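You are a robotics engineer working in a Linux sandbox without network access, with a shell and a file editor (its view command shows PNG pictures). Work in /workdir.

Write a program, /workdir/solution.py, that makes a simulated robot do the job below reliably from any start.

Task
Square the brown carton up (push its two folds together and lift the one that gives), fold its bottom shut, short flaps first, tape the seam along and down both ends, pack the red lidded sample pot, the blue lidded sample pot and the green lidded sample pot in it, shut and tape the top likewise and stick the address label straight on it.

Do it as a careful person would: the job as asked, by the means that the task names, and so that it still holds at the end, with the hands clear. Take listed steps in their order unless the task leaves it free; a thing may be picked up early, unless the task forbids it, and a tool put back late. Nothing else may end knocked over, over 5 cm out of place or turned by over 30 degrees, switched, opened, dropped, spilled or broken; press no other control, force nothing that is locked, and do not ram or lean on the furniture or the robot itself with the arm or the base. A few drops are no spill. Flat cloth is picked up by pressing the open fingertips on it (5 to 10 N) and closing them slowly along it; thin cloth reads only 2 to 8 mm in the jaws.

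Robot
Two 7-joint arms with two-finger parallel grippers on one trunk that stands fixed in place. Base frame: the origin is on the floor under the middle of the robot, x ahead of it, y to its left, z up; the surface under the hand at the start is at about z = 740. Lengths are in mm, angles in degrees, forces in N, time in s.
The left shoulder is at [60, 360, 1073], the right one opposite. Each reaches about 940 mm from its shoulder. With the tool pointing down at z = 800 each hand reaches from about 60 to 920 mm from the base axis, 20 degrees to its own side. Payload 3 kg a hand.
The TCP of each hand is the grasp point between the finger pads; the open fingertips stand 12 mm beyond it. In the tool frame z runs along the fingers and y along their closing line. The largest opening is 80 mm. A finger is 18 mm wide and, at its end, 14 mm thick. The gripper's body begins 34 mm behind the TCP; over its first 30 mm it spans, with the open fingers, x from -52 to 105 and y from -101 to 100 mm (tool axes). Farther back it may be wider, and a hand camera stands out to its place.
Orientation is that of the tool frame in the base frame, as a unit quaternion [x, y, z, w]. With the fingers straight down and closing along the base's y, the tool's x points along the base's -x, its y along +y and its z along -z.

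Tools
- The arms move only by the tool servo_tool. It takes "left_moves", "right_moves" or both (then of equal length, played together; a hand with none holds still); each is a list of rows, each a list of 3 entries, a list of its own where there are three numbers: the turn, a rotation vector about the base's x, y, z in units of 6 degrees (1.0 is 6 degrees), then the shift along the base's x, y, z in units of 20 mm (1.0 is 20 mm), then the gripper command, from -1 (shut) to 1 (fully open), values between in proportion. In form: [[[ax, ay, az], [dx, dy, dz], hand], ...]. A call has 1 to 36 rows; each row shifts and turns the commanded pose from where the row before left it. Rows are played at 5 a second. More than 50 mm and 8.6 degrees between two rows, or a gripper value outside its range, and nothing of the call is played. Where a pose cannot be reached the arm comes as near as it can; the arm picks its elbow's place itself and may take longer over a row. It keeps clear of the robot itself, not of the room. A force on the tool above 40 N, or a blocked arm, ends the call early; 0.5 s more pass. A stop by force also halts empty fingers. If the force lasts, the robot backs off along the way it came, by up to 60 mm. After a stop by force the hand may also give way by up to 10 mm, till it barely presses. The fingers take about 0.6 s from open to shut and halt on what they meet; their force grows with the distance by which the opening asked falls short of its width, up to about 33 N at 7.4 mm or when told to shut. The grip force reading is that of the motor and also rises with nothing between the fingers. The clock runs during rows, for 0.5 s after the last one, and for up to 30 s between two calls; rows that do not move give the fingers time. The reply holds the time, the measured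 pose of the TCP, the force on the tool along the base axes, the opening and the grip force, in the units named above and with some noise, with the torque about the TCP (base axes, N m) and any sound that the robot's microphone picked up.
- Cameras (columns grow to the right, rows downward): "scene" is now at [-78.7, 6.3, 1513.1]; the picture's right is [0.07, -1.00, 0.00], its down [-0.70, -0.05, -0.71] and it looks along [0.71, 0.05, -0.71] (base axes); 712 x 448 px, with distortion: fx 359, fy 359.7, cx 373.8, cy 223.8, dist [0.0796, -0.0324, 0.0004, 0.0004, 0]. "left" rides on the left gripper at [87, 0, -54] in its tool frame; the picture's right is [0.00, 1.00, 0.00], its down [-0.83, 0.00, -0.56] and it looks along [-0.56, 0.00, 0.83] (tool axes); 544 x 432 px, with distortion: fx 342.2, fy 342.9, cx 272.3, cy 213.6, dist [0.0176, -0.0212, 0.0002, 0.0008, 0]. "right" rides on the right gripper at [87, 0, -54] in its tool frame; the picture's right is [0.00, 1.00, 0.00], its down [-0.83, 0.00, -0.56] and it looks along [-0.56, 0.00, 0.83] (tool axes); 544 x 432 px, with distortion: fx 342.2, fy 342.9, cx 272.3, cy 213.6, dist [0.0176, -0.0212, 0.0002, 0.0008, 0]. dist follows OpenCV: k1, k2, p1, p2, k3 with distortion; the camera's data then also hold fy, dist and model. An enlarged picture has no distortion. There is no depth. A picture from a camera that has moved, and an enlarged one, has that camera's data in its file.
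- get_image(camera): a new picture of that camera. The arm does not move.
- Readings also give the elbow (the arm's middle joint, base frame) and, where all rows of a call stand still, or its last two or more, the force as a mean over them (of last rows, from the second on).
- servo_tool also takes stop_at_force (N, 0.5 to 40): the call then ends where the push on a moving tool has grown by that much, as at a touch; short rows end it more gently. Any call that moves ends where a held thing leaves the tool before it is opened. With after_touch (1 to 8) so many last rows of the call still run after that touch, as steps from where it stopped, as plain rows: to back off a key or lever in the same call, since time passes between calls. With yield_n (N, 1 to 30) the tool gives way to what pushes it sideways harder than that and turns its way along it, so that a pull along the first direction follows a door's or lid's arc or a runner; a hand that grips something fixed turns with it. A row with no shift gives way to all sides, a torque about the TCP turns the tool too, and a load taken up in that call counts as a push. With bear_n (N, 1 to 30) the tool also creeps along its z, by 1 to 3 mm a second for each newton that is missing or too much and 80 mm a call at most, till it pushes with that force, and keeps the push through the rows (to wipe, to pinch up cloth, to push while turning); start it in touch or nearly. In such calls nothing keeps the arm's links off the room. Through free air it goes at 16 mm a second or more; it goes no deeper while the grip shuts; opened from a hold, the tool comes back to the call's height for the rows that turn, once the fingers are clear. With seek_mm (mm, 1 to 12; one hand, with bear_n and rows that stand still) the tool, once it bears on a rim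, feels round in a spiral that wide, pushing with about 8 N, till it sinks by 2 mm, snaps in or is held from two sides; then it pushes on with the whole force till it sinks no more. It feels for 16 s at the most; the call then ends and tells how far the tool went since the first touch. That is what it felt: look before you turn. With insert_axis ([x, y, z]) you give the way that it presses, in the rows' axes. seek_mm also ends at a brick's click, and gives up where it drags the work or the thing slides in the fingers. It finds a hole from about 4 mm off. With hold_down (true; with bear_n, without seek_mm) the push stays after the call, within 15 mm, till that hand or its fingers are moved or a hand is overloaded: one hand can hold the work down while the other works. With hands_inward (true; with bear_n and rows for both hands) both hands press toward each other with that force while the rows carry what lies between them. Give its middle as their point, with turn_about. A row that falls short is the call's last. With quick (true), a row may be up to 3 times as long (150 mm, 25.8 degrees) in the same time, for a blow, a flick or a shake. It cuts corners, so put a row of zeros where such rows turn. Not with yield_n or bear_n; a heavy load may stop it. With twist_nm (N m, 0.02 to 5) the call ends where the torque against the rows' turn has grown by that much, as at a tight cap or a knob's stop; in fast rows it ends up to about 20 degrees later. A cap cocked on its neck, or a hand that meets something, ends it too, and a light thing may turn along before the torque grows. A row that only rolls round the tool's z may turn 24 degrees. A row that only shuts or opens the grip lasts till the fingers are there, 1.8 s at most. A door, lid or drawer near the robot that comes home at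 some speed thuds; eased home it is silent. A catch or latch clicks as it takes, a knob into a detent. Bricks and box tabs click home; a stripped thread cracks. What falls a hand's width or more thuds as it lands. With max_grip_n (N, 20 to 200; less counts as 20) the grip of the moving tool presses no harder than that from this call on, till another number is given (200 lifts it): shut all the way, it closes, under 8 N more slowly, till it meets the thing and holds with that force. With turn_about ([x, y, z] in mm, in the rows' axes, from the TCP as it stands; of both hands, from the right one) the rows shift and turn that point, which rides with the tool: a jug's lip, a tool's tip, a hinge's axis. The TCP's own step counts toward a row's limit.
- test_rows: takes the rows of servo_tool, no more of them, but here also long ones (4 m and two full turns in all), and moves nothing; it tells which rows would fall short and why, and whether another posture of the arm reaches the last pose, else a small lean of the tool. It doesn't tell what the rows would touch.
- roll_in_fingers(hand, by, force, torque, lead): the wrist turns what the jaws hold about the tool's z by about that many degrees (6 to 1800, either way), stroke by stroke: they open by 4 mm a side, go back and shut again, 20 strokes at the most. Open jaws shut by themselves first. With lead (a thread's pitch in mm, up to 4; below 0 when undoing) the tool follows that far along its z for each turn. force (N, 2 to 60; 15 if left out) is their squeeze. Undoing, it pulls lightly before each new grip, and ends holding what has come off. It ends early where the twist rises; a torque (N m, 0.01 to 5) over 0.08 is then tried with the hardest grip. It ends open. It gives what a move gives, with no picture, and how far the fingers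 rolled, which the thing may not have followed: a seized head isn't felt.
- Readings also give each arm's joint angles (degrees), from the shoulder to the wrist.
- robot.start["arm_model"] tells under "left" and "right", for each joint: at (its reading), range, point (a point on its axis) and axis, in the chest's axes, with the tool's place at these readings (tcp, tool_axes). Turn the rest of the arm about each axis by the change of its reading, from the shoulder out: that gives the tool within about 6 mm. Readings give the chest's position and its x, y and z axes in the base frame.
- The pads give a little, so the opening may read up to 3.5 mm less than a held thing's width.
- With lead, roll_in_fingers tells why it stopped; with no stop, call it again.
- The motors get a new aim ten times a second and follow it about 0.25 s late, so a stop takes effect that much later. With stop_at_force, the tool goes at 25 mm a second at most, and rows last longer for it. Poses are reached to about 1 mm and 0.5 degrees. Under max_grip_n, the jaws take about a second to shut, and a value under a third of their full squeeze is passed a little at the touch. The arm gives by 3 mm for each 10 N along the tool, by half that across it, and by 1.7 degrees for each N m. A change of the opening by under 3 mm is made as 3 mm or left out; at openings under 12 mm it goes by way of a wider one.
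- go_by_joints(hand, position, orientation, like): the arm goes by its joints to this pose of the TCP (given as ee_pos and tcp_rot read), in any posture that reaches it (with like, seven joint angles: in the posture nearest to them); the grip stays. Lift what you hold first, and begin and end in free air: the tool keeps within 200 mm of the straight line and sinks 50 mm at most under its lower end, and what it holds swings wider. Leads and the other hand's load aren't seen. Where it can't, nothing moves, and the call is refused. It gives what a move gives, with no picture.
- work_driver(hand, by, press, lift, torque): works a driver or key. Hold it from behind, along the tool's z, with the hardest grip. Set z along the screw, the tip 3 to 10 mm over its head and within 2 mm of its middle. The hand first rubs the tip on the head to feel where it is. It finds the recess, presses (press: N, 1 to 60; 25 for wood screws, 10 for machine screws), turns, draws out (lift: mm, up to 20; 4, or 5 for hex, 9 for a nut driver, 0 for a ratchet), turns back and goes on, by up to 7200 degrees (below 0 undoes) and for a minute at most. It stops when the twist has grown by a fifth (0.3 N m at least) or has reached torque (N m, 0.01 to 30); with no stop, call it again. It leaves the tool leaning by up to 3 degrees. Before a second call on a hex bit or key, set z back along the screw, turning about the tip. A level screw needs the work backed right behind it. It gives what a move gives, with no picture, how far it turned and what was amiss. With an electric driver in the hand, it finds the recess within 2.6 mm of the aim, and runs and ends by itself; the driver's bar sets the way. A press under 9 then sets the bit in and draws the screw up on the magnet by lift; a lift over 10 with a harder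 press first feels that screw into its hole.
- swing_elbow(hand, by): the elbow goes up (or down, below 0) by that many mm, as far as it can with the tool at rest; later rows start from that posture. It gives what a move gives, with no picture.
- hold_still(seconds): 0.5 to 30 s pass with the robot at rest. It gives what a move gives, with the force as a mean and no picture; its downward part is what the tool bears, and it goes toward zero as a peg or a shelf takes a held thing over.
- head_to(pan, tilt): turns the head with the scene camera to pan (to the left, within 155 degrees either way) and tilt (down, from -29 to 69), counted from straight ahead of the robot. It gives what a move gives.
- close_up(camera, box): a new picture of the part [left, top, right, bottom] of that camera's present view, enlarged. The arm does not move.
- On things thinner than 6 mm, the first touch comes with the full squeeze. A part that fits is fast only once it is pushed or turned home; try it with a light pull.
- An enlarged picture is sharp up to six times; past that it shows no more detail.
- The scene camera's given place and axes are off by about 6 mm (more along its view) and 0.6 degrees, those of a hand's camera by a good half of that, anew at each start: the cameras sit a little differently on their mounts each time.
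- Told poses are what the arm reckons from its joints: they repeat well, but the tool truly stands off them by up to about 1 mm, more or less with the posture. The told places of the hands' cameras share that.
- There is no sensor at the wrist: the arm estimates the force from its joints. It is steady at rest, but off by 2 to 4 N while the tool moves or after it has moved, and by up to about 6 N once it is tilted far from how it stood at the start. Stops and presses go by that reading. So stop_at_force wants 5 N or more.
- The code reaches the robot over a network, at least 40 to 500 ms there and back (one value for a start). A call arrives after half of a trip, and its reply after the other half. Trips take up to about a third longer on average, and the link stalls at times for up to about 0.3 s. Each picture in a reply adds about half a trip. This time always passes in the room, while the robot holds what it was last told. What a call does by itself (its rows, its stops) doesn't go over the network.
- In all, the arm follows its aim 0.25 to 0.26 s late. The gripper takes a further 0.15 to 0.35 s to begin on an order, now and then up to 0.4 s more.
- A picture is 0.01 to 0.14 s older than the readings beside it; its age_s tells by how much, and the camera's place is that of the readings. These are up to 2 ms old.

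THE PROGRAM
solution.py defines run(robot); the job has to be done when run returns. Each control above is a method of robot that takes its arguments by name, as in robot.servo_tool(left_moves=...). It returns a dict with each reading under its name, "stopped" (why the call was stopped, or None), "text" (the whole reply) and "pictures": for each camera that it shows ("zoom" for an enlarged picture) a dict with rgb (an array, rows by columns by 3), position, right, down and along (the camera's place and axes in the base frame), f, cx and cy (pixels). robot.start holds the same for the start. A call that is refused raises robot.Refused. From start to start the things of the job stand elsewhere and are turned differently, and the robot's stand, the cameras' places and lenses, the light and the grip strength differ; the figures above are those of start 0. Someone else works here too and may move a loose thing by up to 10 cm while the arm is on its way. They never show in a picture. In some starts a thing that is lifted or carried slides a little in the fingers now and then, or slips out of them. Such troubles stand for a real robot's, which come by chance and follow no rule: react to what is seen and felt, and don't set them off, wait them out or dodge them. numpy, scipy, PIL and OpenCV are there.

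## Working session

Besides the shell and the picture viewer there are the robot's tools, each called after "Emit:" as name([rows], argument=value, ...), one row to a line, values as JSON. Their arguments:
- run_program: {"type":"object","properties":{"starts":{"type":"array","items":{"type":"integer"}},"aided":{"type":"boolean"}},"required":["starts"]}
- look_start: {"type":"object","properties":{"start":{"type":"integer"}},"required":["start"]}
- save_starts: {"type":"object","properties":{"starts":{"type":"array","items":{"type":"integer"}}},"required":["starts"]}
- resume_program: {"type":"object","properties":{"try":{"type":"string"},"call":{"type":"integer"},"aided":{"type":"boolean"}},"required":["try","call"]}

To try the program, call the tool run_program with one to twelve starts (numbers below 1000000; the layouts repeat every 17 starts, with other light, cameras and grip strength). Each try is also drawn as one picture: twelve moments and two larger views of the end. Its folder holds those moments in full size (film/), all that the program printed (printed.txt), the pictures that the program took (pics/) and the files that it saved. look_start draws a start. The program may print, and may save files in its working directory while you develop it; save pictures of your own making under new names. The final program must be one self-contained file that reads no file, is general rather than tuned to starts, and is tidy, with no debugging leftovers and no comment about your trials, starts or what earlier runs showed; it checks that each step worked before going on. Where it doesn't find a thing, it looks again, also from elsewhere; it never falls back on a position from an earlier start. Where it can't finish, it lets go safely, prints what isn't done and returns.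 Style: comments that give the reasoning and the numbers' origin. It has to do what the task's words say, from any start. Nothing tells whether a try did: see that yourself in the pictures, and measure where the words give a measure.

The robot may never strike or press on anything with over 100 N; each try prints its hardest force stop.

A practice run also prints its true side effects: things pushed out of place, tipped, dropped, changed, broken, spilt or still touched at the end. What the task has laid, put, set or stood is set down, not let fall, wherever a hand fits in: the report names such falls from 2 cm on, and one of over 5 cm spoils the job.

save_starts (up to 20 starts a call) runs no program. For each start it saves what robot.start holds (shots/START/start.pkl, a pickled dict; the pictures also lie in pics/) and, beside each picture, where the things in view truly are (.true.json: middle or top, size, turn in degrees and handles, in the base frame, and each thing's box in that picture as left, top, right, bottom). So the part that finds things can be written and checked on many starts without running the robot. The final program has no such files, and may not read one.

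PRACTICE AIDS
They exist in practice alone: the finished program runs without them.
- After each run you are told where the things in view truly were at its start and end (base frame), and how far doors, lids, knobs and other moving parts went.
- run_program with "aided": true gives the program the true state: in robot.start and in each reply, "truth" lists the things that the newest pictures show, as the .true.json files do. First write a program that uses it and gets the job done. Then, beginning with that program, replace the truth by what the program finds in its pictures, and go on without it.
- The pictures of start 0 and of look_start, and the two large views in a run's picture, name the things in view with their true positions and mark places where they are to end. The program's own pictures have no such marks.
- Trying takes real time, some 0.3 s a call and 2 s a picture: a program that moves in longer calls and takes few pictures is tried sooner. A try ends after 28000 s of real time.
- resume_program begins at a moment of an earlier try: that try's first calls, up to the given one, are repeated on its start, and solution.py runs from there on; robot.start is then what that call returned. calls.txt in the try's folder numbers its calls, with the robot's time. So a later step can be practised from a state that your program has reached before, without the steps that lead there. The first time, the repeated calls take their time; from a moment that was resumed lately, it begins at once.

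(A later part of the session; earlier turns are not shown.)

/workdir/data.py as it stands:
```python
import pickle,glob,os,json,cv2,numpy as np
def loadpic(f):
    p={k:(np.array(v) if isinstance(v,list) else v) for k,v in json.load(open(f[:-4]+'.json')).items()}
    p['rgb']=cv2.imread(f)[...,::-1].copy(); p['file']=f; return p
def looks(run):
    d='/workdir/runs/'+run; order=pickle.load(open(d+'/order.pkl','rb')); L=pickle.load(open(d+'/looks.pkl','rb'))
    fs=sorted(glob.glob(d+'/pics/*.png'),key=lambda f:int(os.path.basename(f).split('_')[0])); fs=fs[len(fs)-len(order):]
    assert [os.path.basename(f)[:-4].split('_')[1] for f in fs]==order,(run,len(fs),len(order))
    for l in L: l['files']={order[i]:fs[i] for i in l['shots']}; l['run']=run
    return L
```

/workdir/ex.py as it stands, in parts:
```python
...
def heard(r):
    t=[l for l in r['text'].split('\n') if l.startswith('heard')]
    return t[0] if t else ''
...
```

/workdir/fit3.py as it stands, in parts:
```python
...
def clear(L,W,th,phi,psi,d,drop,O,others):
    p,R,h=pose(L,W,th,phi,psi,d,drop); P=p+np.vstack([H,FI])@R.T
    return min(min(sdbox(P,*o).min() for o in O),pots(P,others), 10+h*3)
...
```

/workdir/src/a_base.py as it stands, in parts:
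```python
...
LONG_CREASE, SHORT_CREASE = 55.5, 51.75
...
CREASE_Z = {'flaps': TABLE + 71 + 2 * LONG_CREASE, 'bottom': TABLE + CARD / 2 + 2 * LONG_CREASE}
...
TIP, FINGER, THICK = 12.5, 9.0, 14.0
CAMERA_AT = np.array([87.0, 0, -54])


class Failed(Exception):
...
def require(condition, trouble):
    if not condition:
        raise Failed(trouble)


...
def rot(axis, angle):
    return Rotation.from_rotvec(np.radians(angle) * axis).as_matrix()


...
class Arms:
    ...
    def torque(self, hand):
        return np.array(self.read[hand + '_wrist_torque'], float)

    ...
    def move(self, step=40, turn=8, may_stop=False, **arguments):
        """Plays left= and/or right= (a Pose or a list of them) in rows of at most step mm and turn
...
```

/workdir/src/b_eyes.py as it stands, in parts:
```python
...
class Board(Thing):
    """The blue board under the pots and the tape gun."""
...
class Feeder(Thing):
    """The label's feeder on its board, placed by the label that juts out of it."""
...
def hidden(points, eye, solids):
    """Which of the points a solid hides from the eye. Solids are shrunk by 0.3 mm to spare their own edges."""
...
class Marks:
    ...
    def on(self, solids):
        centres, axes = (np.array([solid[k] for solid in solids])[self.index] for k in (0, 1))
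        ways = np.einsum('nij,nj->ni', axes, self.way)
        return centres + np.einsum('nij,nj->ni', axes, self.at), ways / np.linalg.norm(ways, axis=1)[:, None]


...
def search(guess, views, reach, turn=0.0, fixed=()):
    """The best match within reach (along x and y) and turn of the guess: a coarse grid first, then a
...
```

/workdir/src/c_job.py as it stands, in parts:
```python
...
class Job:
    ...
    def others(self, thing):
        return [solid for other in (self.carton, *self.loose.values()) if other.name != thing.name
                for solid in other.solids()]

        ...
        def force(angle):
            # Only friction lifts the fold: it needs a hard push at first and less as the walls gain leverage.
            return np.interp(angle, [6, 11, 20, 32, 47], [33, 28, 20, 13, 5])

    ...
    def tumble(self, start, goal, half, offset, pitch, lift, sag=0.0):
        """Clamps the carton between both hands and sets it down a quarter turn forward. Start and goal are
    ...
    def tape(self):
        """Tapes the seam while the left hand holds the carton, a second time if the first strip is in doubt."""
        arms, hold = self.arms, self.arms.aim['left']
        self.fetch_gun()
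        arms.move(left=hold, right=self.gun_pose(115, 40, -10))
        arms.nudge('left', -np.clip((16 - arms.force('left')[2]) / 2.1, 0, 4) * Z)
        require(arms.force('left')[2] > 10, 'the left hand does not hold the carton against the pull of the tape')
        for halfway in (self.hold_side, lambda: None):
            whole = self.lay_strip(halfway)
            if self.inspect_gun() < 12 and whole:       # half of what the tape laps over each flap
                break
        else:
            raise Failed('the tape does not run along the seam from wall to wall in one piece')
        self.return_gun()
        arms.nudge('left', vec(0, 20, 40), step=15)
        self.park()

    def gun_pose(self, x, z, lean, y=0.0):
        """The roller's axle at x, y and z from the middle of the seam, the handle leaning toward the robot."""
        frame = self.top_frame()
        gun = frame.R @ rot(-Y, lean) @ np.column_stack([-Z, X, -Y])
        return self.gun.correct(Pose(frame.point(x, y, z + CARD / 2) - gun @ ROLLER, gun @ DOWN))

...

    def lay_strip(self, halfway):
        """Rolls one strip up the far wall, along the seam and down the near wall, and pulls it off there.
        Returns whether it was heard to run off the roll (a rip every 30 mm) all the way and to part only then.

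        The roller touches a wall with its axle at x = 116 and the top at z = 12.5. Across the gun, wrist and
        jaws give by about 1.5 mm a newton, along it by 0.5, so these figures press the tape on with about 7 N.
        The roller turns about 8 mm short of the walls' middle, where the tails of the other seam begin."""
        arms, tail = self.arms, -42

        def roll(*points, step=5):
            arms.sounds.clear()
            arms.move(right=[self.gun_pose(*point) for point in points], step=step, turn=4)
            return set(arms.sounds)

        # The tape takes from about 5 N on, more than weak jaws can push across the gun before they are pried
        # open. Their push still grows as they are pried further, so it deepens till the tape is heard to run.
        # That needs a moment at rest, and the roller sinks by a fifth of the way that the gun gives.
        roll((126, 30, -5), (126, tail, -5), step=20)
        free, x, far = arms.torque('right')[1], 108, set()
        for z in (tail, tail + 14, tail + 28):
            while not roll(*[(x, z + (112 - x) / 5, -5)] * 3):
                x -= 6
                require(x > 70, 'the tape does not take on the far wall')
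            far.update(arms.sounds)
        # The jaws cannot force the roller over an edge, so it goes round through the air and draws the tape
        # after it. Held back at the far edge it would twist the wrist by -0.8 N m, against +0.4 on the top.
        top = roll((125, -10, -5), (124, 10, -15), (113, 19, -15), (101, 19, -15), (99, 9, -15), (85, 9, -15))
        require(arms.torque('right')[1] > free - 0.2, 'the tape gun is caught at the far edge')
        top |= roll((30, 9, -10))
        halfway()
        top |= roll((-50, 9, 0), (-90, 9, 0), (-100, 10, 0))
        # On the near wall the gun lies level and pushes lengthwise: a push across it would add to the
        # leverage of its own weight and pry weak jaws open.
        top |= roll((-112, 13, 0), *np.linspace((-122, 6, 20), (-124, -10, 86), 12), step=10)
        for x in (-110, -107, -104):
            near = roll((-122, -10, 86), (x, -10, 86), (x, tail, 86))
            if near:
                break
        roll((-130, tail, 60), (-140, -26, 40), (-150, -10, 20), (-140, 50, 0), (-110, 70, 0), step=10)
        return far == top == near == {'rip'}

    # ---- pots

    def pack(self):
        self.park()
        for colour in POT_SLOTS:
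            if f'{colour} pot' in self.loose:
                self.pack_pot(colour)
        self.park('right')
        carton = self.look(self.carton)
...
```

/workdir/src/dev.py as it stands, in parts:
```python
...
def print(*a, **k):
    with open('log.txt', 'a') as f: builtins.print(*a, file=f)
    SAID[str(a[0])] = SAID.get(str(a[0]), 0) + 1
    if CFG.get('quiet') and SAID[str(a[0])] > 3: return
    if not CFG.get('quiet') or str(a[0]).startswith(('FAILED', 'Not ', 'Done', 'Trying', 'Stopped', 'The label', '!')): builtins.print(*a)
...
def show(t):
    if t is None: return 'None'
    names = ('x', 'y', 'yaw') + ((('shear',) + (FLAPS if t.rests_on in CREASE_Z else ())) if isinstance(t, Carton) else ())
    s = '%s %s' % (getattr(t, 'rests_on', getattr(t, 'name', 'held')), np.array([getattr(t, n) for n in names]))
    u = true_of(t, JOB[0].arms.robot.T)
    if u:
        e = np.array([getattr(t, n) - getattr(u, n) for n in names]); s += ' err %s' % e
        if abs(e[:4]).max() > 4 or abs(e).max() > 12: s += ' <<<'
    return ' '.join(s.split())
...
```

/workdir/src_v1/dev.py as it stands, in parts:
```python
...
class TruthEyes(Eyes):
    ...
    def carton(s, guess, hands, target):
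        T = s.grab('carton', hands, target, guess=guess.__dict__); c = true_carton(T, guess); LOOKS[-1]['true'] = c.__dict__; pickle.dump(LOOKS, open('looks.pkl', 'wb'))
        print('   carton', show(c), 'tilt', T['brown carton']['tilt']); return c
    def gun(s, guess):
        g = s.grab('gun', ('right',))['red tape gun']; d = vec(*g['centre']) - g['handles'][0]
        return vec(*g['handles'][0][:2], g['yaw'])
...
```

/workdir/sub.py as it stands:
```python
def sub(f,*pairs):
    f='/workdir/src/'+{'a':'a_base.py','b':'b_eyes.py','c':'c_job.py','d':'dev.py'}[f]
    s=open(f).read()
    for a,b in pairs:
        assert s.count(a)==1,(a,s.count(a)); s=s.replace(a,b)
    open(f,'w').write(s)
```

```bash
cd /workdir && ./lg 117_start36 5 40 170; grep -o "right_gripper_force[^,]*" runs/117_start36/calls.txt | tail -3; sed -n 105,135p runs/117_start36/calls.txt | cut -c1-120; python3 - <<'P'
from data import *
for r in ('117_start36','117_start34','117_start35','117_start39','117_start41'):
    L=looks(r); print(r,[l['read']['right_gripper_force'] for l in L if l['kind']=='gun aside'][:2])
P
```

```text
5 shut and tape the bottom [call 89 t189]
 look hold_seam flaps [597.7 -3.1 -4.3 88.5 90. 90. 37.7 90. ] err [-0.8 -1.8 -0.9 1.1 -0.9 -0.8 -3.7 1.2] q 0.28
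 look hold_seam flaps [597. -5.1 0.1 87.6 90. 90. 90. 90. ] err [-0.5 0.7 0.3 0.1 -0.9 -0.8 -0.4 -0.3] q 0.44
 joints right [49.9, -13.2, -44.2, 127.4, -10.4, 62.3, 11.3] -> [2.0, -8.1, 1.3, 126.6, 0.5, 61.7, 3.1] off [ 0.2 0.3 -0.8] 2.2s 
 find approach tape gun [ 597.5 -359.1 -3. ] err [-0.5 -0.1 -0. ] q 0.75 best 0.71
 still tape gun [ 599.9 -359.3 -2.7] err [ 1.9 -0.3 0.3] q 0.64 d 2.5
 gun lifted [-0.2 -0.9 0.3] y -0 22.0 FL [ 1.3 -2.7 14.3] [594.0, -78.0, 866.0]
 gun aside [-0.4 -1. 0.3] y 0 22.0 FL [ 1.7 -2.8 14.1] [594.0, -77.0, 866.0]
 in hand held [ 3.8 -1.3 1. ] q 0.53
 roller moved 1.8
 heard 135 ('return_gun', 1441) rip, snap
Trying again: the tape does not take on the far wall.
 look attempt flaps [597.5 -5.6 0.4 86.6 90. 86.1 90. 90. ] err [ 0. 0.4 0.9 -1.1 -0.9 -4.7 -0.3 -0.3] q 0.36
 look hold_seam flaps [597.5 -5.6 -0.3 89. 90. 102.2 90. 90. ] err [ 0. 0.4 0.3 1.2 -0.9 11.4 -0.3 -0.3] q 0.34
 look hold_seam flaps [597.2 -6.6 0.6 86.8 90. 90. 90. 90. ] err [-0.3 0.4 1.2 -1. -0.9 -0.8 -0.4 -0.3] q 0.40
 find approach tape gun [ 605.7 -360.2 -3. ] err [-1.3 -0.2 0. ] q 0.76 best 0.60
 still tape gun [ 607.9 -360.1 -2.6] err [ 0.9 -0.1 0.4] q 0.64 d 2.3
 gun lifted [-1.2 -1.8 -0.2] y -0 22.0 FL [ 0.3 -0.4 15.7] [594.0, -79.0, 866.0]
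 gun aside [-2.4 -1.1 0.5] y -0 22.0 FL [ 1. -1.3 14.7] [594.0, -79.0, 866.0]
 in hand held [ 2.7 -1.2 1.1] q 0.52
 roller moved 2.1
 heard 189 ('return_gun', 1441) rip, snap
Trying again: the tape does not take on the far wall.
 look attempt flaps [597.8 -6.8 0.3 86.5 90. 86.6 90. 90. ] err [ 0.3 0.5 0.9 -1.3 -0.8 -4.1 -0.3 -0.3] q 0.36
 look hold_seam flaps [596.6 -6.7 -0.4 88.7 90. 102.7 90. 90. ] err [-1.1 0.3 0.2 0.9 -0.8 12. -0.3 -0.3] q 0.35
 look hold_seam flaps [597.4 -8.1 0.5 86.8 90. 90. 90. 90. ] err [-0.2 0.4 0.8 -0.7 -0.8 -0.7 -0.4 -0.3] q 0.38
 find approach tape gun [ 607.1 -359.2 -2.9] err [-1.9 -0.2 0.1] q 0.74 best 0.70
 still tape gun [ 609.7 -359.3 -2.5] err [ 0.7 -0.3 0.5] q 0.65 d 2.7
 gun lifted [-2.9 -0.3 -0.3] y 0 22.0 FL [ 0.1 -1. 15.8] [594.0, -80.0, 866.0]
 gun aside [-3.4 -1.1 -0.4] y -1 22.0 FL [ 1.1 -1.8 14.8] [594.0, -80.0, 866.0]
 in hand held [ 1.4 -1.6 0.7] q 0.53
 roller moved 0.5
 heard 243 ('return_gun', 1441) rip, snap
 joints right [-31.3, -9.8, 33.3, 126.6, 6.1, 61.8, -1.3] -> [0.7, -8.2, 2.6, 126.7, 0.5, 61.6, 3.0] off [0.3 0.1 0.1] 1.7s 
FAILED 5 (Failed(Failed('the tape does not take on the far wall')), [822, 48])
105 225.8 s servo_tool
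106 225.9 s get_image
107 226.1 s close_up
108 228.9 s servo_tool
109 228.9 s get_image
110 236.0 s servo_tool
111 238.2 s go_by_joints
112 239.9 s servo_tool
113 240.0 s get_image
114 241.7 s servo_tool
115 241.8 s get_image
116 244.2 s servo_tool
117 245.8 s servo_tool
118 249.1 s servo_tool
119 249.2 s get_image
120 255.0 s servo_tool
121 255.1 s get_image
122 255.2 s close_up
123 259.3 s servo_tool
124 260.1 s servo_tool
125 261.9 s servo_tool
126 263.6 s servo_tool
127 265.2 s servo_tool
128 266.6 s servo_tool
129 268.2 s servo_tool
130 269.6 s servo_tool
131 270.9 s servo_tool
132 272.3 s servo_tool
133 273.7 s servo_tool
134 275.1 s servo_tool
135 277.4 s servo_tool
117_start36 [25.5, 26.7]
117_start34 [34.2, 34.0]
117_start35 [40.2, 39.0]
117_start39 [40.8, 41.2]
117_start41 [39.0, 39.0]
```

```bash
cd /workdir && cat > t12.py <<'P'
import glob,re,numpy as np,sys
num=lambda s:[float(x) for x in re.search(r'\[([^\]]*)\]',s).group(1).split()]
E={0:[],1:[]}
for f in sorted(glob.glob('runs/1[0-9][0-9]*/log.txt')):
    L=open(f).read().split('\n'); k=0
    for a,b in zip(L,L[1:]):
        if 'gun lifted' in a: k=0
        if 'gun aside' in a and 'in hand held' in b:
            E[min(k,1)].append((f[5:16],np.array(num(b))-num(a),num(a)[0])); k+=1
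for k,v in E.items():
    e=np.array([x[1] for x in v]); print(k,len(e),e.mean(0).round(1),e.std(0).round(1),np.sort(e[:,0]).round(1)[[0,1,2,3,-4,-3,-2,-1]])
print(np.sort([x[2] for x in E[0]]))
P
python3 t12.py
```

```text
0 60 [-0.4  0.6  0.5] [1.6 1.5 0.4] [-2.8 -2.8 -2.7 -2.2  2.3  4.2  4.8  5.1]
1 66 [-1.3  1.5  0.2] [3.9 3.  0.5] [-11.7  -5.5  -5.   -4.8   3.8   3.9   4.3  23.4]
[-7.  -6.5 -5.8 -3.7 -3.6 -3.4 -3.4 -2.9 -2.8 -2.7 -2.6 -2.5 -2.5 -2.4
 -2.4 -2.2 -2.2 -2.  -2.  -1.9 -1.8 -1.7 -1.7 -1.6 -1.3 -1.3 -1.2 -1.2
 -1.1 -1.  -0.8 -0.8 -0.8 -0.7 -0.5 -0.5 -0.5 -0.4 -0.4 -0.4 -0.3 -0.3
 -0.2 -0.1 -0.1 -0.1  0.  -0.   0.   0.2  0.3  0.4  0.6  0.7  0.8  0.9
  1.   1.2  1.2  2.9]
```

```bash
cd /workdir && python3 - <<'P'
s=open('src/c_job.py').read()
i=s.index("    def lay_strip"); j=s.index("    # ---- pots")
new='''    def lay_strip(self, halfway):
        """Rolls one strip up the far wall, along the seam and down the near wall, and pulls it off there.
        Returns whether it was heard to run off the roll (a rip every 30 mm) all the way and to part only then.

        The roller touches a wall with its axle at x = 116 and the top at z = 12.5; the tape takes from about
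        5 N on. It ends about 8 mm short of the walls' middle, to keep off the tails of the other seam."""
        arms, tail = self.arms, -42

        def roll(*points, step=5):
            arms.sounds.clear()
            arms.move(right=[self.gun_pose(*point) for point in points], step=step, turn=4)
            return set(arms.sounds)

        # A push across the gun pries weak jaws open before the tape takes. It still grows as they are pried
        # further, so it deepens till the tape is heard. That needs a moment at rest, and the roller sinks by
        # a fifth of the way that the gun gives.
        roll((126, 30, -5), (126, tail, -5), step=20)
        free_force, free_torque = arms.force('right')[2], arms.torque('right')[1]
        x, far = 108, set()
        for z, deeper in ((tail, 24), (tail + 14, 12), (tail + 28, 6)):
            for x in range(x, x - deeper - 1, -6):
                if roll(*[(x, z + (112 - x) / 5, -5)] * 3):
                    break
            far.update(arms.sounds)
            require(far, 'the tape does not take on the far wall')
        # The jaws cannot force the roller over an edge, so it goes round through the air and draws the tape
        # after it. Held back at the far edge it would twist the wrist by -0.8 N m, against +0.4 on the top.
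        top = roll((125, -10, -5), (124, 10, -15), (113, 19, -15), (101, 19, -15), (99, 8, -15), (87, 8, -15))
        require(arms.torque('right')[1] > free_torque - 0.2, 'the tape gun is caught at the far edge')
        # The push on the top, meant to be 9 N, tells better than a picture how far the gun juts from the hand.
        missing = 9 - (arms.force('right')[2] - free_force)
        self.gun = replace(self.gun, x=self.gun.x + np.clip(missing / STIFFNESS, -4, 4))
        top |= roll((87, 8, -15), (30, 8, -10))
        halfway()
        top |= roll((-50, 8, 0), (-90, 8, 0), (-100, 9, 0))
        # On the near wall the gun lies level and pushes lengthwise: a push across it would add to the
        # leverage of its own weight and pry weak jaws open.
        top |= roll((-112, 13, 0), *np.linspace((-122, 6, 20), (-124, -10, 86), 12), step=10)
        for x in (-110, -107, -104):
            near = roll((-122, -10, 86), (x, -10, 86), (x, tail, 86))
            if near:
                break
        roll((-130, tail, 60), (-140, -26, 40), (-150, -10, 20), (-140, 50, 0), (-110, 70, 0), step=10)
        return far == top == near == {'rip'}

'''
s=s[:i]+new+s[j:]
s=s.replace("(16 - arms.force('left')[2]) / 2.1","(16 - arms.force('left')[2]) / STIFFNESS")
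open('src/c_job.py','w').write(s)
from sub import sub
sub('a',("CAMERA_AT = np.array([87.0, 0, -54])\n","CAMERA_AT = np.array([87.0, 0, -54])\nSTIFFNESS = 2.1         # N a millimetre, of a hand and the carton that it presses on\n"))
P
sed -i "s/'top |= roll((30, 9, -10))'/'top |= roll((87, 8, -15), (30, 8, -10))'/" mk; ./mk quiet; awk 'length>120{print FILENAME": "FNR": "length}' src/[abc]_*.py; sed -n 1,166p src/b_eyes.py
```

```text
src/c_job.py: 215: 121
src/c_job.py: 467: 121
src/c_job.py: 764: 121

# ------------------------------------------------------------------------------------------ shapes
# The sizes of the things are those that fit their pictures; only their places change from job to job.

# A box or, if round, a cylinder about its third axis. The axes are half extents, as columns.
Solid = namedtuple('Solid', 'centre axes colour round', defaults=(None, False))


def block(frame, centre, size, colour=None, round=False):
    return Solid(frame.point(*centre), frame.R * vec(*size) / 2, colour, round)


def rod(start, end, radius):
    along = (end - start) / 2
    across = unit(np.cross(along, vec(1, 1, 0.1)))
    return Solid(start + along, np.column_stack([across * radius, np.cross(unit(along), across) * radius, along]),
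                 round=True)


@dataclass
class Thing:
    """Something that stands on the table. Its freedoms are the fields that pictures have to tell, and it
    counts as seen if it reaches the least fitness in one of them (see fitness(): about 1 at best)."""
    x: float
    y: float
    yaw: float = 0.0

    freedoms = ('x', 'y', 'yaw')
    least = 0.7

    def frame(self, z=TABLE):
        return Frame((self.x, self.y, z), self.yaw)

    def apart(self, other):
        """How far it lies from the other, counting a degree as a millimetre."""
        return np.linalg.norm([self.x - other.x, self.y - other.y, self.yaw - other.yaw])


class Board(Thing):
    """The blue board under the pots and the tape gun."""

    name = 'board'

    def solids(self):
        return [block(self.frame(), (0, 0, 4), (320, 230, 8), 'blue')]

    def bears(self, thing):
        x, y, _ = self.frame().local(thing.frame().origin)
        return abs(x) < 160 and abs(y) < 115


@dataclass
class Label(Thing):
    """The address label, heading from its bar code to its first line."""
    z: float = FEEDER_TOP

    name = 'label'

    def solids(self):
        return [block(self.frame(self.z), (0, 0, 0), (LABEL_LENGTH, LABEL_WIDTH, 0.2), 'white')]


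class Feeder(Thing):
    """The label's feeder on its board, placed by the label that juts out of it."""

    name = 'label feeder'

    def label(self):
        return Label(self.x, self.y, self.yaw)

    def solids(self):
        frame = self.frame(BOARD_TOP)
        return self.label().solids() + [block(frame, (37, 0, 37), (108, 117, 74)),
                                        block(frame, (16.5, 0, -4), (179, 150, 8), 'blue')]


@dataclass
class Gun(Thing):
    """The tape gun lying on its side, heading from its handle to its head: handle, roll and hub."""
    foot: float = BOARD_TOP

    name = 'tape gun'
    least = 0.57        # from near by, part of it is outside the picture

    def solids(self):
        frame = self.frame(self.foot + HANDLE_HEIGHT)
        return [block(frame, (5.5, 0, 0), (129, 21, 31), 'red'),
                block(frame, (130, 27, 1), (108, 108, 50), round=True),
                block(frame, (130, 27, 26), (75.6, 75.6, 0.2), 'red', round=True)]


@dataclass
class Pot(Thing):
    colour: str = ''
    foot: float = BOARD_TOP

    freedoms = ('x', 'y')
    least = 0.82        # more than its edges alone can reach, so the colour has to be right too

    @property
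    def name(self):
        return self.colour + ' pot'

    def solids(self):
        frame = self.frame(self.foot + POT_HEIGHT)
        return [block(frame, (0, 0, -5.5), (47.2, 47.2, 11.5), self.colour, round=True),
                block(frame, (0, 0, -27), (41.2, 41.2, 32), round=True)]


FLAPS = ('far', 'near', 'left', 'right')
FLAT, SHUT = 2.0, 90.0


@dataclass
class Carton(Thing):
    """Placed by the middle of the face that it rests on and the heading of its length (on end: of its axis)."""
    rests_on: str = 'side'   # 'side' (a long wall), 'flaps' (bottom up), 'end' (a short wall) or 'bottom'
    shear: float = 90.0      # angle between its long and short walls
    far: float = 0.0         # the four upper flaps, named for yaw 0: 0 stands straight, below 0 leans out
    near: float = 0.0
    left: float = 0.0
    right: float = 0.0

    name = 'carton'
    least = 0.5         # many of its edges are brown on brown

    def middle(self):
        if self.rests_on == 'side':
            return self.frame().point(WIDTH * cosd(self.shear) / 2, 0, WIDTH * sind(self.shear) / 2)
        return self.frame(CREASE_Z.get(self.rests_on, TABLE + 160) - 20).origin

    @property
    def freedoms(self):
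        shear = ('shear',) if self.shear != FLAT else ()
        flaps = FLAPS if self.rests_on in CREASE_Z else ()
        return ('x', 'y', 'yaw') + shear + tuple(name for name in flaps if getattr(self, name) != SHUT)

    def solids(self):
        """Three panels for each wall in turn (right, far, left, near): the wall, its upper and its lower flap."""
        across = WIDTH * vec(cosd(self.shear), sind(self.shear), 0)
        corners = np.array([-X * LENGTH / 2, X * LENGTH / 2, X * LENGTH / 2 + across, -X * LENGTH / 2 + across])
        if self.rests_on == 'side':
            axes, height = np.column_stack([X, Z, -Y]), CARD
        elif self.rests_on == 'end':
            corners, axes, height = corners - across / 2, rot(Y, 90), LENGTH / 2 + CARD
        else:
            corners, axes, height = corners - across / 2, np.eye(3), CREASE_Z[self.rests_on] - LONG_CREASE - TABLE
        lower = SHUT if self.rests_on == 'bottom' else 0
        panels = []
        for index, upper in enumerate((self.right, self.far, self.left, self.near)):
            along = (corners[(index + 1) % 4] - corners[index]) / 2
            out = np.cross(unit(along), Z)
            middle = corners[index] + along + out * CARD / 2
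            crease, spare = ((LONG_CREASE, 1), (SHORT_CREASE, -1))[index % 2]
            panels.append((middle, along, out, Z * crease))
            for end, angle in ((1, upper), (-1, lower)):
                reach = (end * Z * cosd(angle) - out * sind(angle)) * (FLAP + 1) / 2
                panels.append((middle + end * crease * Z + reach, along + unit(along) * spare,
                               unit(np.cross(reach, along)), reach))
        frame = self.frame(TABLE + height)
        R = frame.R @ axes
        return [Solid(frame.origin + R @ middle, R @ np.column_stack([along, normal * CARD / 2, up]), 'brown')
                for middle, along, normal, up in panels]


@dataclass
```

```bash
cd /workdir && sed -n 215,470p src/b_eyes.py; sed -n 493,520p src/b_eyes.py
```

```text
class Marks:
    """Points on a shape's edges (with their directions) or faces, which follow the shape as it changes."""

    def __init__(self, solids, spacing, faces=False):
        marks = []
        for index, solid in enumerate(solids):
            counts = np.round(2 * np.linalg.norm(solid.axes, axis=0) / spacing).astype(int)
            for at, way in (self._on_faces if faces else self._on_edges)(solid, counts):
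                marks.append((index, at, way))
        self.index, self.at, self.way = (np.array(column) for column in zip(*marks))

    @staticmethod
    def _spread(count):
        return (np.arange(count) + 0.5) / count * 2 - 1 if count else ()

    def _on_edges(self, solid, counts):
        if solid.round:
            for angle, z in product(180 * self._spread(3 * counts[0]), (-1, 1)):
                yield (cosd(angle), sind(angle), z), (-sind(angle), cosd(angle), 0)
            return
        for axis in range(3):
            for a, b, c in product(self._spread(counts[axis]), (-1, 1), (-1, 1)):
                yield np.roll((a, b, c), axis), np.eye(3)[axis]

    def _on_faces(self, solid, counts):
        for axis in (2,) if solid.round else range(3):
            for a, b, c in product((-1, 1), *(self._spread(counts[(axis + k) % 3]) for k in (1, 2))):
                if not solid.round or np.hypot(b, c) < 0.95:
                    yield np.roll((a, b, c), axis), X

    def on(self, solids):
        centres, axes = (np.array([solid[k] for solid in solids])[self.index] for k in (0, 1))
        ways = np.einsum('nij,nj->ni', axes, self.way)
        return centres + np.einsum('nij,nj->ni', axes, self.at), ways / np.linalg.norm(ways, axis=1)[:, None]


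# ---------------------------------------------------------------------------------------- pictures

# Hue, its allowed spread and least chroma in CIE Lab; wide, since light and colour cast vary and lids glare.
COLOURS = {'brown': (90, 30, 11), 'blue': (268, 40, 5), 'red': (35, 35, 7), 'green': (145, 32, 7)}
CAMERAS = ('left', 'right', 'scene')


class View:
    """A picture without lens distortion, its edges and colours, the camera that took it and the solids
    that stood in its way."""

    BINS = 8

    def __init__(self, camera, picture, mount, blocks):
        self.camera, self.mount, self.blocks = camera, mount, blocks
        self.eye = np.array(picture['position'], float)
        self.axes = np.array([picture[name] for name in ('right', 'down', 'along')], float)
        self.focal = vec(picture['f'], picture.get('fy') or picture['f'])
        self.centre = vec(picture['cx'], picture['cy'])
        rgb = np.ascontiguousarray(picture['rgb'], np.uint8)
        if picture.get('dist') is not None:
            lens = np.array([[self.focal[0], 0, self.centre[0]], [0, self.focal[1], self.centre[1]], [0, 0, 1]])
            rgb = cv2.undistort(rgb, lens, np.array(picture['dist'], float))
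        self.size = vec(*rgb.shape[1::-1])
        if camera in SIDE:      # a hand's own fingertips show from 0.28 focal lengths below the centre
            self.size[1] = self.centre[1] + 0.28 * self.focal[1]
        self.lab = cv2.GaussianBlur(cv2.cvtColor(rgb.astype(np.float32) / 255, cv2.COLOR_RGB2Lab), (0, 0), 0.8)
        dx, dy = (cv2.Sobel(self.lab, cv2.CV_32F, *order, scale=1 / 8) for order in ((1, 0), (0, 1)))
        # Products of the colour gradients: they give the contrast across any direction.
        self.slopes = cv2.GaussianBlur(np.dstack([(dx * dx).sum(2), (dx * dy).sum(2), (dy * dy).sum(2)]), (0, 0), 0.6)
        # Most of a picture is plain, so a low quantile of the contrast measures its grain.
        self.grain = max(np.sqrt(np.percentile(self.slopes[..., 0] + self.slopes[..., 2], 25)), 0.3)
        self._distances, self._maps = None, {}

    def local(self, points):
        """Points in the camera's axes, corrected for how it sits on its mount."""
        seen = (points - self.eye) @ self.axes.T - self.mount[:3]
        return seen - np.cross(np.radians(self.mount[3:]), seen)

    def pixels(self, seen):
        return self.centre + self.focal * seen[..., :2] / np.maximum(seen[..., 2:], 1)

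    def project(self, points):
        return self.pixels(self.local(points))

    def normals(self, points, ways):
        along = self.project(points + ways) - self.project(points)
        return along[:, ::-1] * (1, -1) / (np.linalg.norm(along, axis=1)[:, None] + 1e-9)

    def inside(self, pixels):
        u, v = pixels[..., 0], pixels[..., 1]
        return (u > 5) & (v > 5) & (u < self.size[0] - 6) & (v < self.size[1] - 6)

    def shows(self, points, solids):
        shown = self.inside(self.project(points))
        shown[shown] = ~hidden(points[shown], self.eye, solids + self.blocks)
        return shown

    def edge_map(self, blur):
        """For each direction, how much nearer a pixel is to such an edge than its surroundings are."""
        if self._distances is None:
            xx, xy, yy = cv2.split(self.slopes)
            angle, contrast = np.arctan2(2 * xy, xx - yy) / 2, np.sqrt(xx + yy) / self.grain * 20
            dx, dy = (np.int16(contrast * part) for part in (np.cos(angle), np.sin(angle)))
            edges = cv2.Canny(dx, dy, 40, 70, L2gradient=True) > 0
            self._distances = [
                cv2.distanceTransform(np.uint8(~edges | (abs(nearest(np.degrees(angle), way, 180) - way) > 20)),
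                                      cv2.DIST_L2, 3) for way in np.arange(self.BINS) * 180 / self.BINS]
        if blur not in self._maps:
            near = [np.exp(-0.5 * (np.minimum(distance, 5 * blur) / blur) ** 2) for distance in self._distances]
            self._maps[blur] = np.array([m - 0.7 * cv2.blur(m, (8 * blur + 9,) * 2) for m in near], np.float16)
        return self._maps[blur]

    def colour_map(self, colour):
        """From 0 to 1, how much each pixel has that colour."""
        if colour not in self._maps:
            light, a, b = cv2.split(self.lab)
            chroma = np.hypot(a, b)
            if colour == 'white':
                match = np.clip((light - 50) / 15, 0, 1) * np.clip((16 - chroma) / 6, 0, 1)
            else:
                hue, spread, least = COLOURS[colour]
                off = abs(nearest(np.degrees(np.arctan2(b, a)), hue, 360) - hue)
                match = np.clip((spread - off) / 10, 0, 1) * np.clip((chroma - least) / 6, 0, 1)
            self._maps[colour] = match
        return self._maps[colour]

    def edges_near(self, pixels, normals, blur):
        """How far along its normal each pixel is from an edge that runs its way, and how sure that is."""
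        reach = int(2.5 * blur + 2)
        shifts = np.arange(-reach, reach + 1)
        at = np.float32(pixels[:, None] + shifts[:, None] * normals[:, None])
        xx, xy, yy = np.moveaxis(cv2.remap(self.slopes, at[..., 0], at[..., 1], cv2.INTER_LINEAR), 2, 0)
        u, v = normals[:, :1], normals[:, 1:]
        across = np.maximum(u * u * xx + 2 * u * v * xy + v * v * yy, 0)
        contrast = np.sqrt(across) / self.grain
        before, here, after = contrast[:, :-2], contrast[:, 1:-1], contrast[:, 2:]
        peak = (here > before) & (here >= after)
        offsets = shifts[1:-1] + peak * (after - before) / (2 * np.maximum(2 * here - before - after, 1e-6))
        aligned = (across / (xx + yy + 1e-9))[:, 1:-1] ** 6
        weights = peak * aligned * here ** 2 / (here ** 2 + 9) * np.exp(-0.5 * (offsets / blur) ** 2)
        total = weights.sum(1)
        return (weights * offsets).sum(1) / (total + 1e-9), np.minimum(total, 1)


def fitness(solids, views, blur_mm, fixed=(), shifts=np.zeros((1, 3)), turns=(0,), pivot=np.zeros(3)):
    """How well the solids match the views in edges and colour, for each turn about the pivot (rows) and
    each shift (columns). The fixed solids only hide them."""
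    size = max(np.linalg.norm(solid.axes) for solid in solids)
    edges, faces = Marks(solids, size / 6), Marks(solids, size / 4, faces=True)
    colours = np.array([solid.colour or '' for solid in solids])[faces.index]
    score = np.zeros((len(turns), len(shifts)))
    for view in views:
        moved = np.float32(view.local(pivot + shifts) - view.local(pivot))[:, None]
        blur = int(np.clip(round(blur_mm * view.focal[0] / np.linalg.norm(solids[0].centre - view.eye)), 1, 16))
        for marks in (edges, faces):
            points, ways = marks.on(solids)
            shown = ~hidden(points, view.eye, solids + list(fixed))
            if marks is faces:
                shown &= colours != ''
            if not shown.any():
                continue
            if marks is faces:
                names, layer = np.unique(colours[shown], return_inverse=True)
                maps = np.array([view.colour_map(name) for name in names]) * 0.4
            else:
                maps = view.edge_map(blur)
            for row, turn in enumerate(turns):
                R = rot(Z, turn)
                turned = (points[shown] - pivot) @ R.T + pivot
                if marks is edges:
                    u, v = view.normals(turned, ways[shown] @ R.T).T
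                    layer = np.round(np.arctan2(v, u) / np.pi * view.BINS).astype(int) % view.BINS
                pixels = view.pixels(np.float32(view.local(turned)) + moved)
                inside = view.inside(pixels)
                u, v = np.moveaxis((pixels * inside[..., None] + 0.5).astype(np.int32), 2, 0)
                score[row] += (maps[layer, v, u] * inside).mean(1, dtype=np.float32)
    return score / len(views)


def search(guess, views, reach, turn=0.0, fixed=()):
    """The best match within reach (along x and y) and turn of the guess: a coarse grid first, then a
    fine one round each of its three best places. Returns the thing and its fitness."""
    def tried(thing, reach, turn, step):
        xs, ys = (np.arange(-int(r / step), int(r / step) + 1) * step for r in np.broadcast_to(reach, 2))
        shifts = np.array(list(product(xs, ys, [0])))
        turns = steps(-turn, turn, step / 2) if turn and 'yaw' in thing.freedoms else [0.0]
        score = fitness(thing.solids(), views, 0.8 * step, fixed, shifts, turns, thing.frame().origin)
        while True:
            row, column = np.unravel_index(score.argmax(), score.shape)
            dx, dy, _ = shifts[column]
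            yield replace(thing, x=thing.x + dx, y=thing.y + dy, yaw=thing.yaw + turns[row]), score.max()
            score[:, np.linalg.norm(shifts - shifts[column], axis=1) < 2.5 * step] = -1

    step = 6.0 if isinstance(guess, Pot) else 12.0
    coarse = tried(guess, reach, turn, step)
    return max((next(tried(next(coarse)[0], step, min(turn, step / 2), step / 4)) for _ in range(3)),
               key=lambda found: found[1])


def flap_angle(carton, name, views):
    """The angle at which that flap matches best. Other edges of the carton can pass for a flap's, so an
    angle far from the expected one has to win by a margin."""
    def match(angle):
        solids = replace(carton, **{name: angle}).solids()
        flap = solids.pop(3 * ('right', 'far', 'left', 'near').index(name) + 1)
        return fitness([flap], views, 3, solids)[0, 0] + 0.15 * np.exp(-((angle - getattr(carton, name)) / 20) ** 2)

    return max(np.arange(-90, SHUT + 1, 6), key=match)


class Eyes:
    """Finds things by fitting their edges to pictures, and learns on the way how the cameras sit."""

    def __init__(self, arms):
        self.arms, self.scene = arms, None
        self.mounts = np.zeros((len(CAMERAS), 6))
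        # The stated errors of the cameras' places and axes, as an information matrix.
        errors = np.array([[3, 3, 4, .3, .3, .3]] * 2 + [[5, 5, 9, .5, .5, .5]])
        self.known = np.diag(errors.ravel() ** -2.0)

    def view(self, camera, picture):
        blocks = [solid for hand in SIDE if hand != camera for solid in arm_solids(self.arms, hand)]
        return View(camera, picture, self.mounts[CAMERAS.index(camera)], blocks)

    def take(self, hands, target=None, size=230):
        """New views from those hands and, given a target, the scene camera's close-up of size mm round it."""
        robot = self.arms.robot
        views = [self.view(hand, robot.get_image(camera=hand)['pictures'][hand]) for hand in hands]
        if target is not None:
            scene = self.scene = self.scene or self.view('scene', robot.get_image(camera='scene')['pictures']['scene'])
            centre, half = scene.project(target), size * scene.focal / scene.local(target)[2] * (1, 0.75)
            box = np.clip([centre - half, centre + half], 0, scene.size).astype(int).ravel().tolist()
            views.append(self.view('scene', robot.close_up(camera='scene', box=box)['pictures']['zoom']))
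        return views

    def find(self, guesses, views, reach=36, turn=12, fixed=()):
        """The guess that matches best, fitted to the views, or None if even that one is not there."""
        thing, _ = max((search(guess, views, reach, turn, fixed) for guess in guesses), key=lambda found: found[1])
        (thing,), (share,) = self.refine([thing], views, fixed)
        best = max(fitness(thing.solids(), [view], 3, fixed)[0, 0] for view in views)
        return thing if share > 0.25 and best > thing.least else None

    def still_there(self, thing, views, fixed=()):
        """Whether the thing is where it was, from views that may show only a part of it."""
        (seen,), (share,) = self.refine([thing], views, fixed)
        return share > 0.3 and seen.apart(thing) < 8

    def in_hand(self, held, views, xs, ys):
        """How a carried thing sits in the fingers, given the slides it may have made, or None if it is gone."""
        slides = product(xs, ys, range(-24, 25, 6))
        guesses = sorted((replace(held, x=x, y=y, yaw=yaw) for x, y, yaw in slides),
                         key=lambda guess: fitness(guess.solids(), views, 5)[0, 0])
        fits = [self.refine([guess], views, blurs=(8, 6, 5, 4, 3, 2, 2, 1.5, 1)) for guess in guesses[-5:]]
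        likely = {share: held for (held,), (share,) in fits if share > 0.3 and held.x < max(xs) + 3}
        return likely[max(likely)] if likely else None

    def refine(self, things, views, fixed=(), blurs=(5, 4, 3, 3, 2, 2, 1.5, 1, 1), learn=False):
                    changed = {column: view.local(others[shown]) for column, others in nudged.items()}
                    changes = [*np.eye(3), *(np.cross(np.radians(axis), seen) for axis in np.eye(3))]
                    for column, change in enumerate(changes, len(free) + 6 * CAMERAS.index(view.camera)):
                        changed[column] = seen - 0.1 * change
                    slopes = np.zeros((len(pixels), size))
                    for column, others in changed.items():
                        slopes[:, column] = ((view.pixels(others) - pixels) * normals).sum(1) / 0.1
                    found[index] += weights.sum()
                    sought[index] += len(weights)
                    # Neighbouring marks err alike, so a view counts as no more than 25 readings good to a pixel.
                    weights = weights * min(0.3, 25 / len(weights)) / scale ** 2
                    normal += slopes.T @ (slopes * weights[:, None])
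                    pull += slopes.T @ (offsets * weights)
            normal += np.diag([0.02] * len(free) + [0] * self.mounts.size)
            normal[len(free):, len(free):] += self.known
            pull[len(free):] -= self.known @ (self.mounts - mounts).ravel()
            step = np.linalg.solve(normal, pull)
            for (index, name), change in zip(free, step):
                things[index] = replace(things[index], **{name: getattr(things[index], name) + change})
            self.mounts += step[len(free):].reshape(self.mounts.shape)
        if learn:
            self.known = np.linalg.inv(np.linalg.inv(normal)[len(free):, len(free):])
        else:
            self.mounts[:] = mounts
        return things, found / np.maximum(sought, 30)
```

```bash
cd /workdir && python3 - <<'P'
from sub import sub
sub('c',("""        large = [search(guess, overview, reach, 54)[0] for guess in (self.carton, Board(*table[:2]), Feeder(*table[:2]))]
""","""        guesses = self.carton, Board(*table[:2]), Feeder(*table[:2])
        large = [search(guess, overview, reach, 54)[0] for guess in guesses]
"""),
("""            self.tumble((carton.x, carton.y, end_z, carton.yaw),
                        (station.x, station.y, CREASE_Z['bottom'] - LONG_CREASE, station.yaw), half, (-30, 35), -55, 925)
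""","""            self.tumble((carton.x, carton.y, end_z, carton.yaw),
                        (station.x, station.y, CREASE_Z['bottom'] - LONG_CREASE, station.yaw),
                        half, (-30, 35), -55, 925)
"""),
("""            blocked = [hidden(at + tips @ (rot(Z, turn) @ R).T, at + 9999 * Z, self.others(pot)).sum() for turn in turns]
""","""            others = self.others(pot)
            blocked = [hidden(at + tips @ (rot(Z, turn) @ R).T, at + 9999 * Z, others).sum() for turn in turns]
"""))
P
sed -i "s/if abs(e\[:4\]).max() > 4 or/if abs(e[:4]).max() > 6 or/" src/dev.py; ./mk quiet; awk 'length>120{print FILENAME": "FNR": "length}' src/[abc]_*.py
```

```text
(no output)
```

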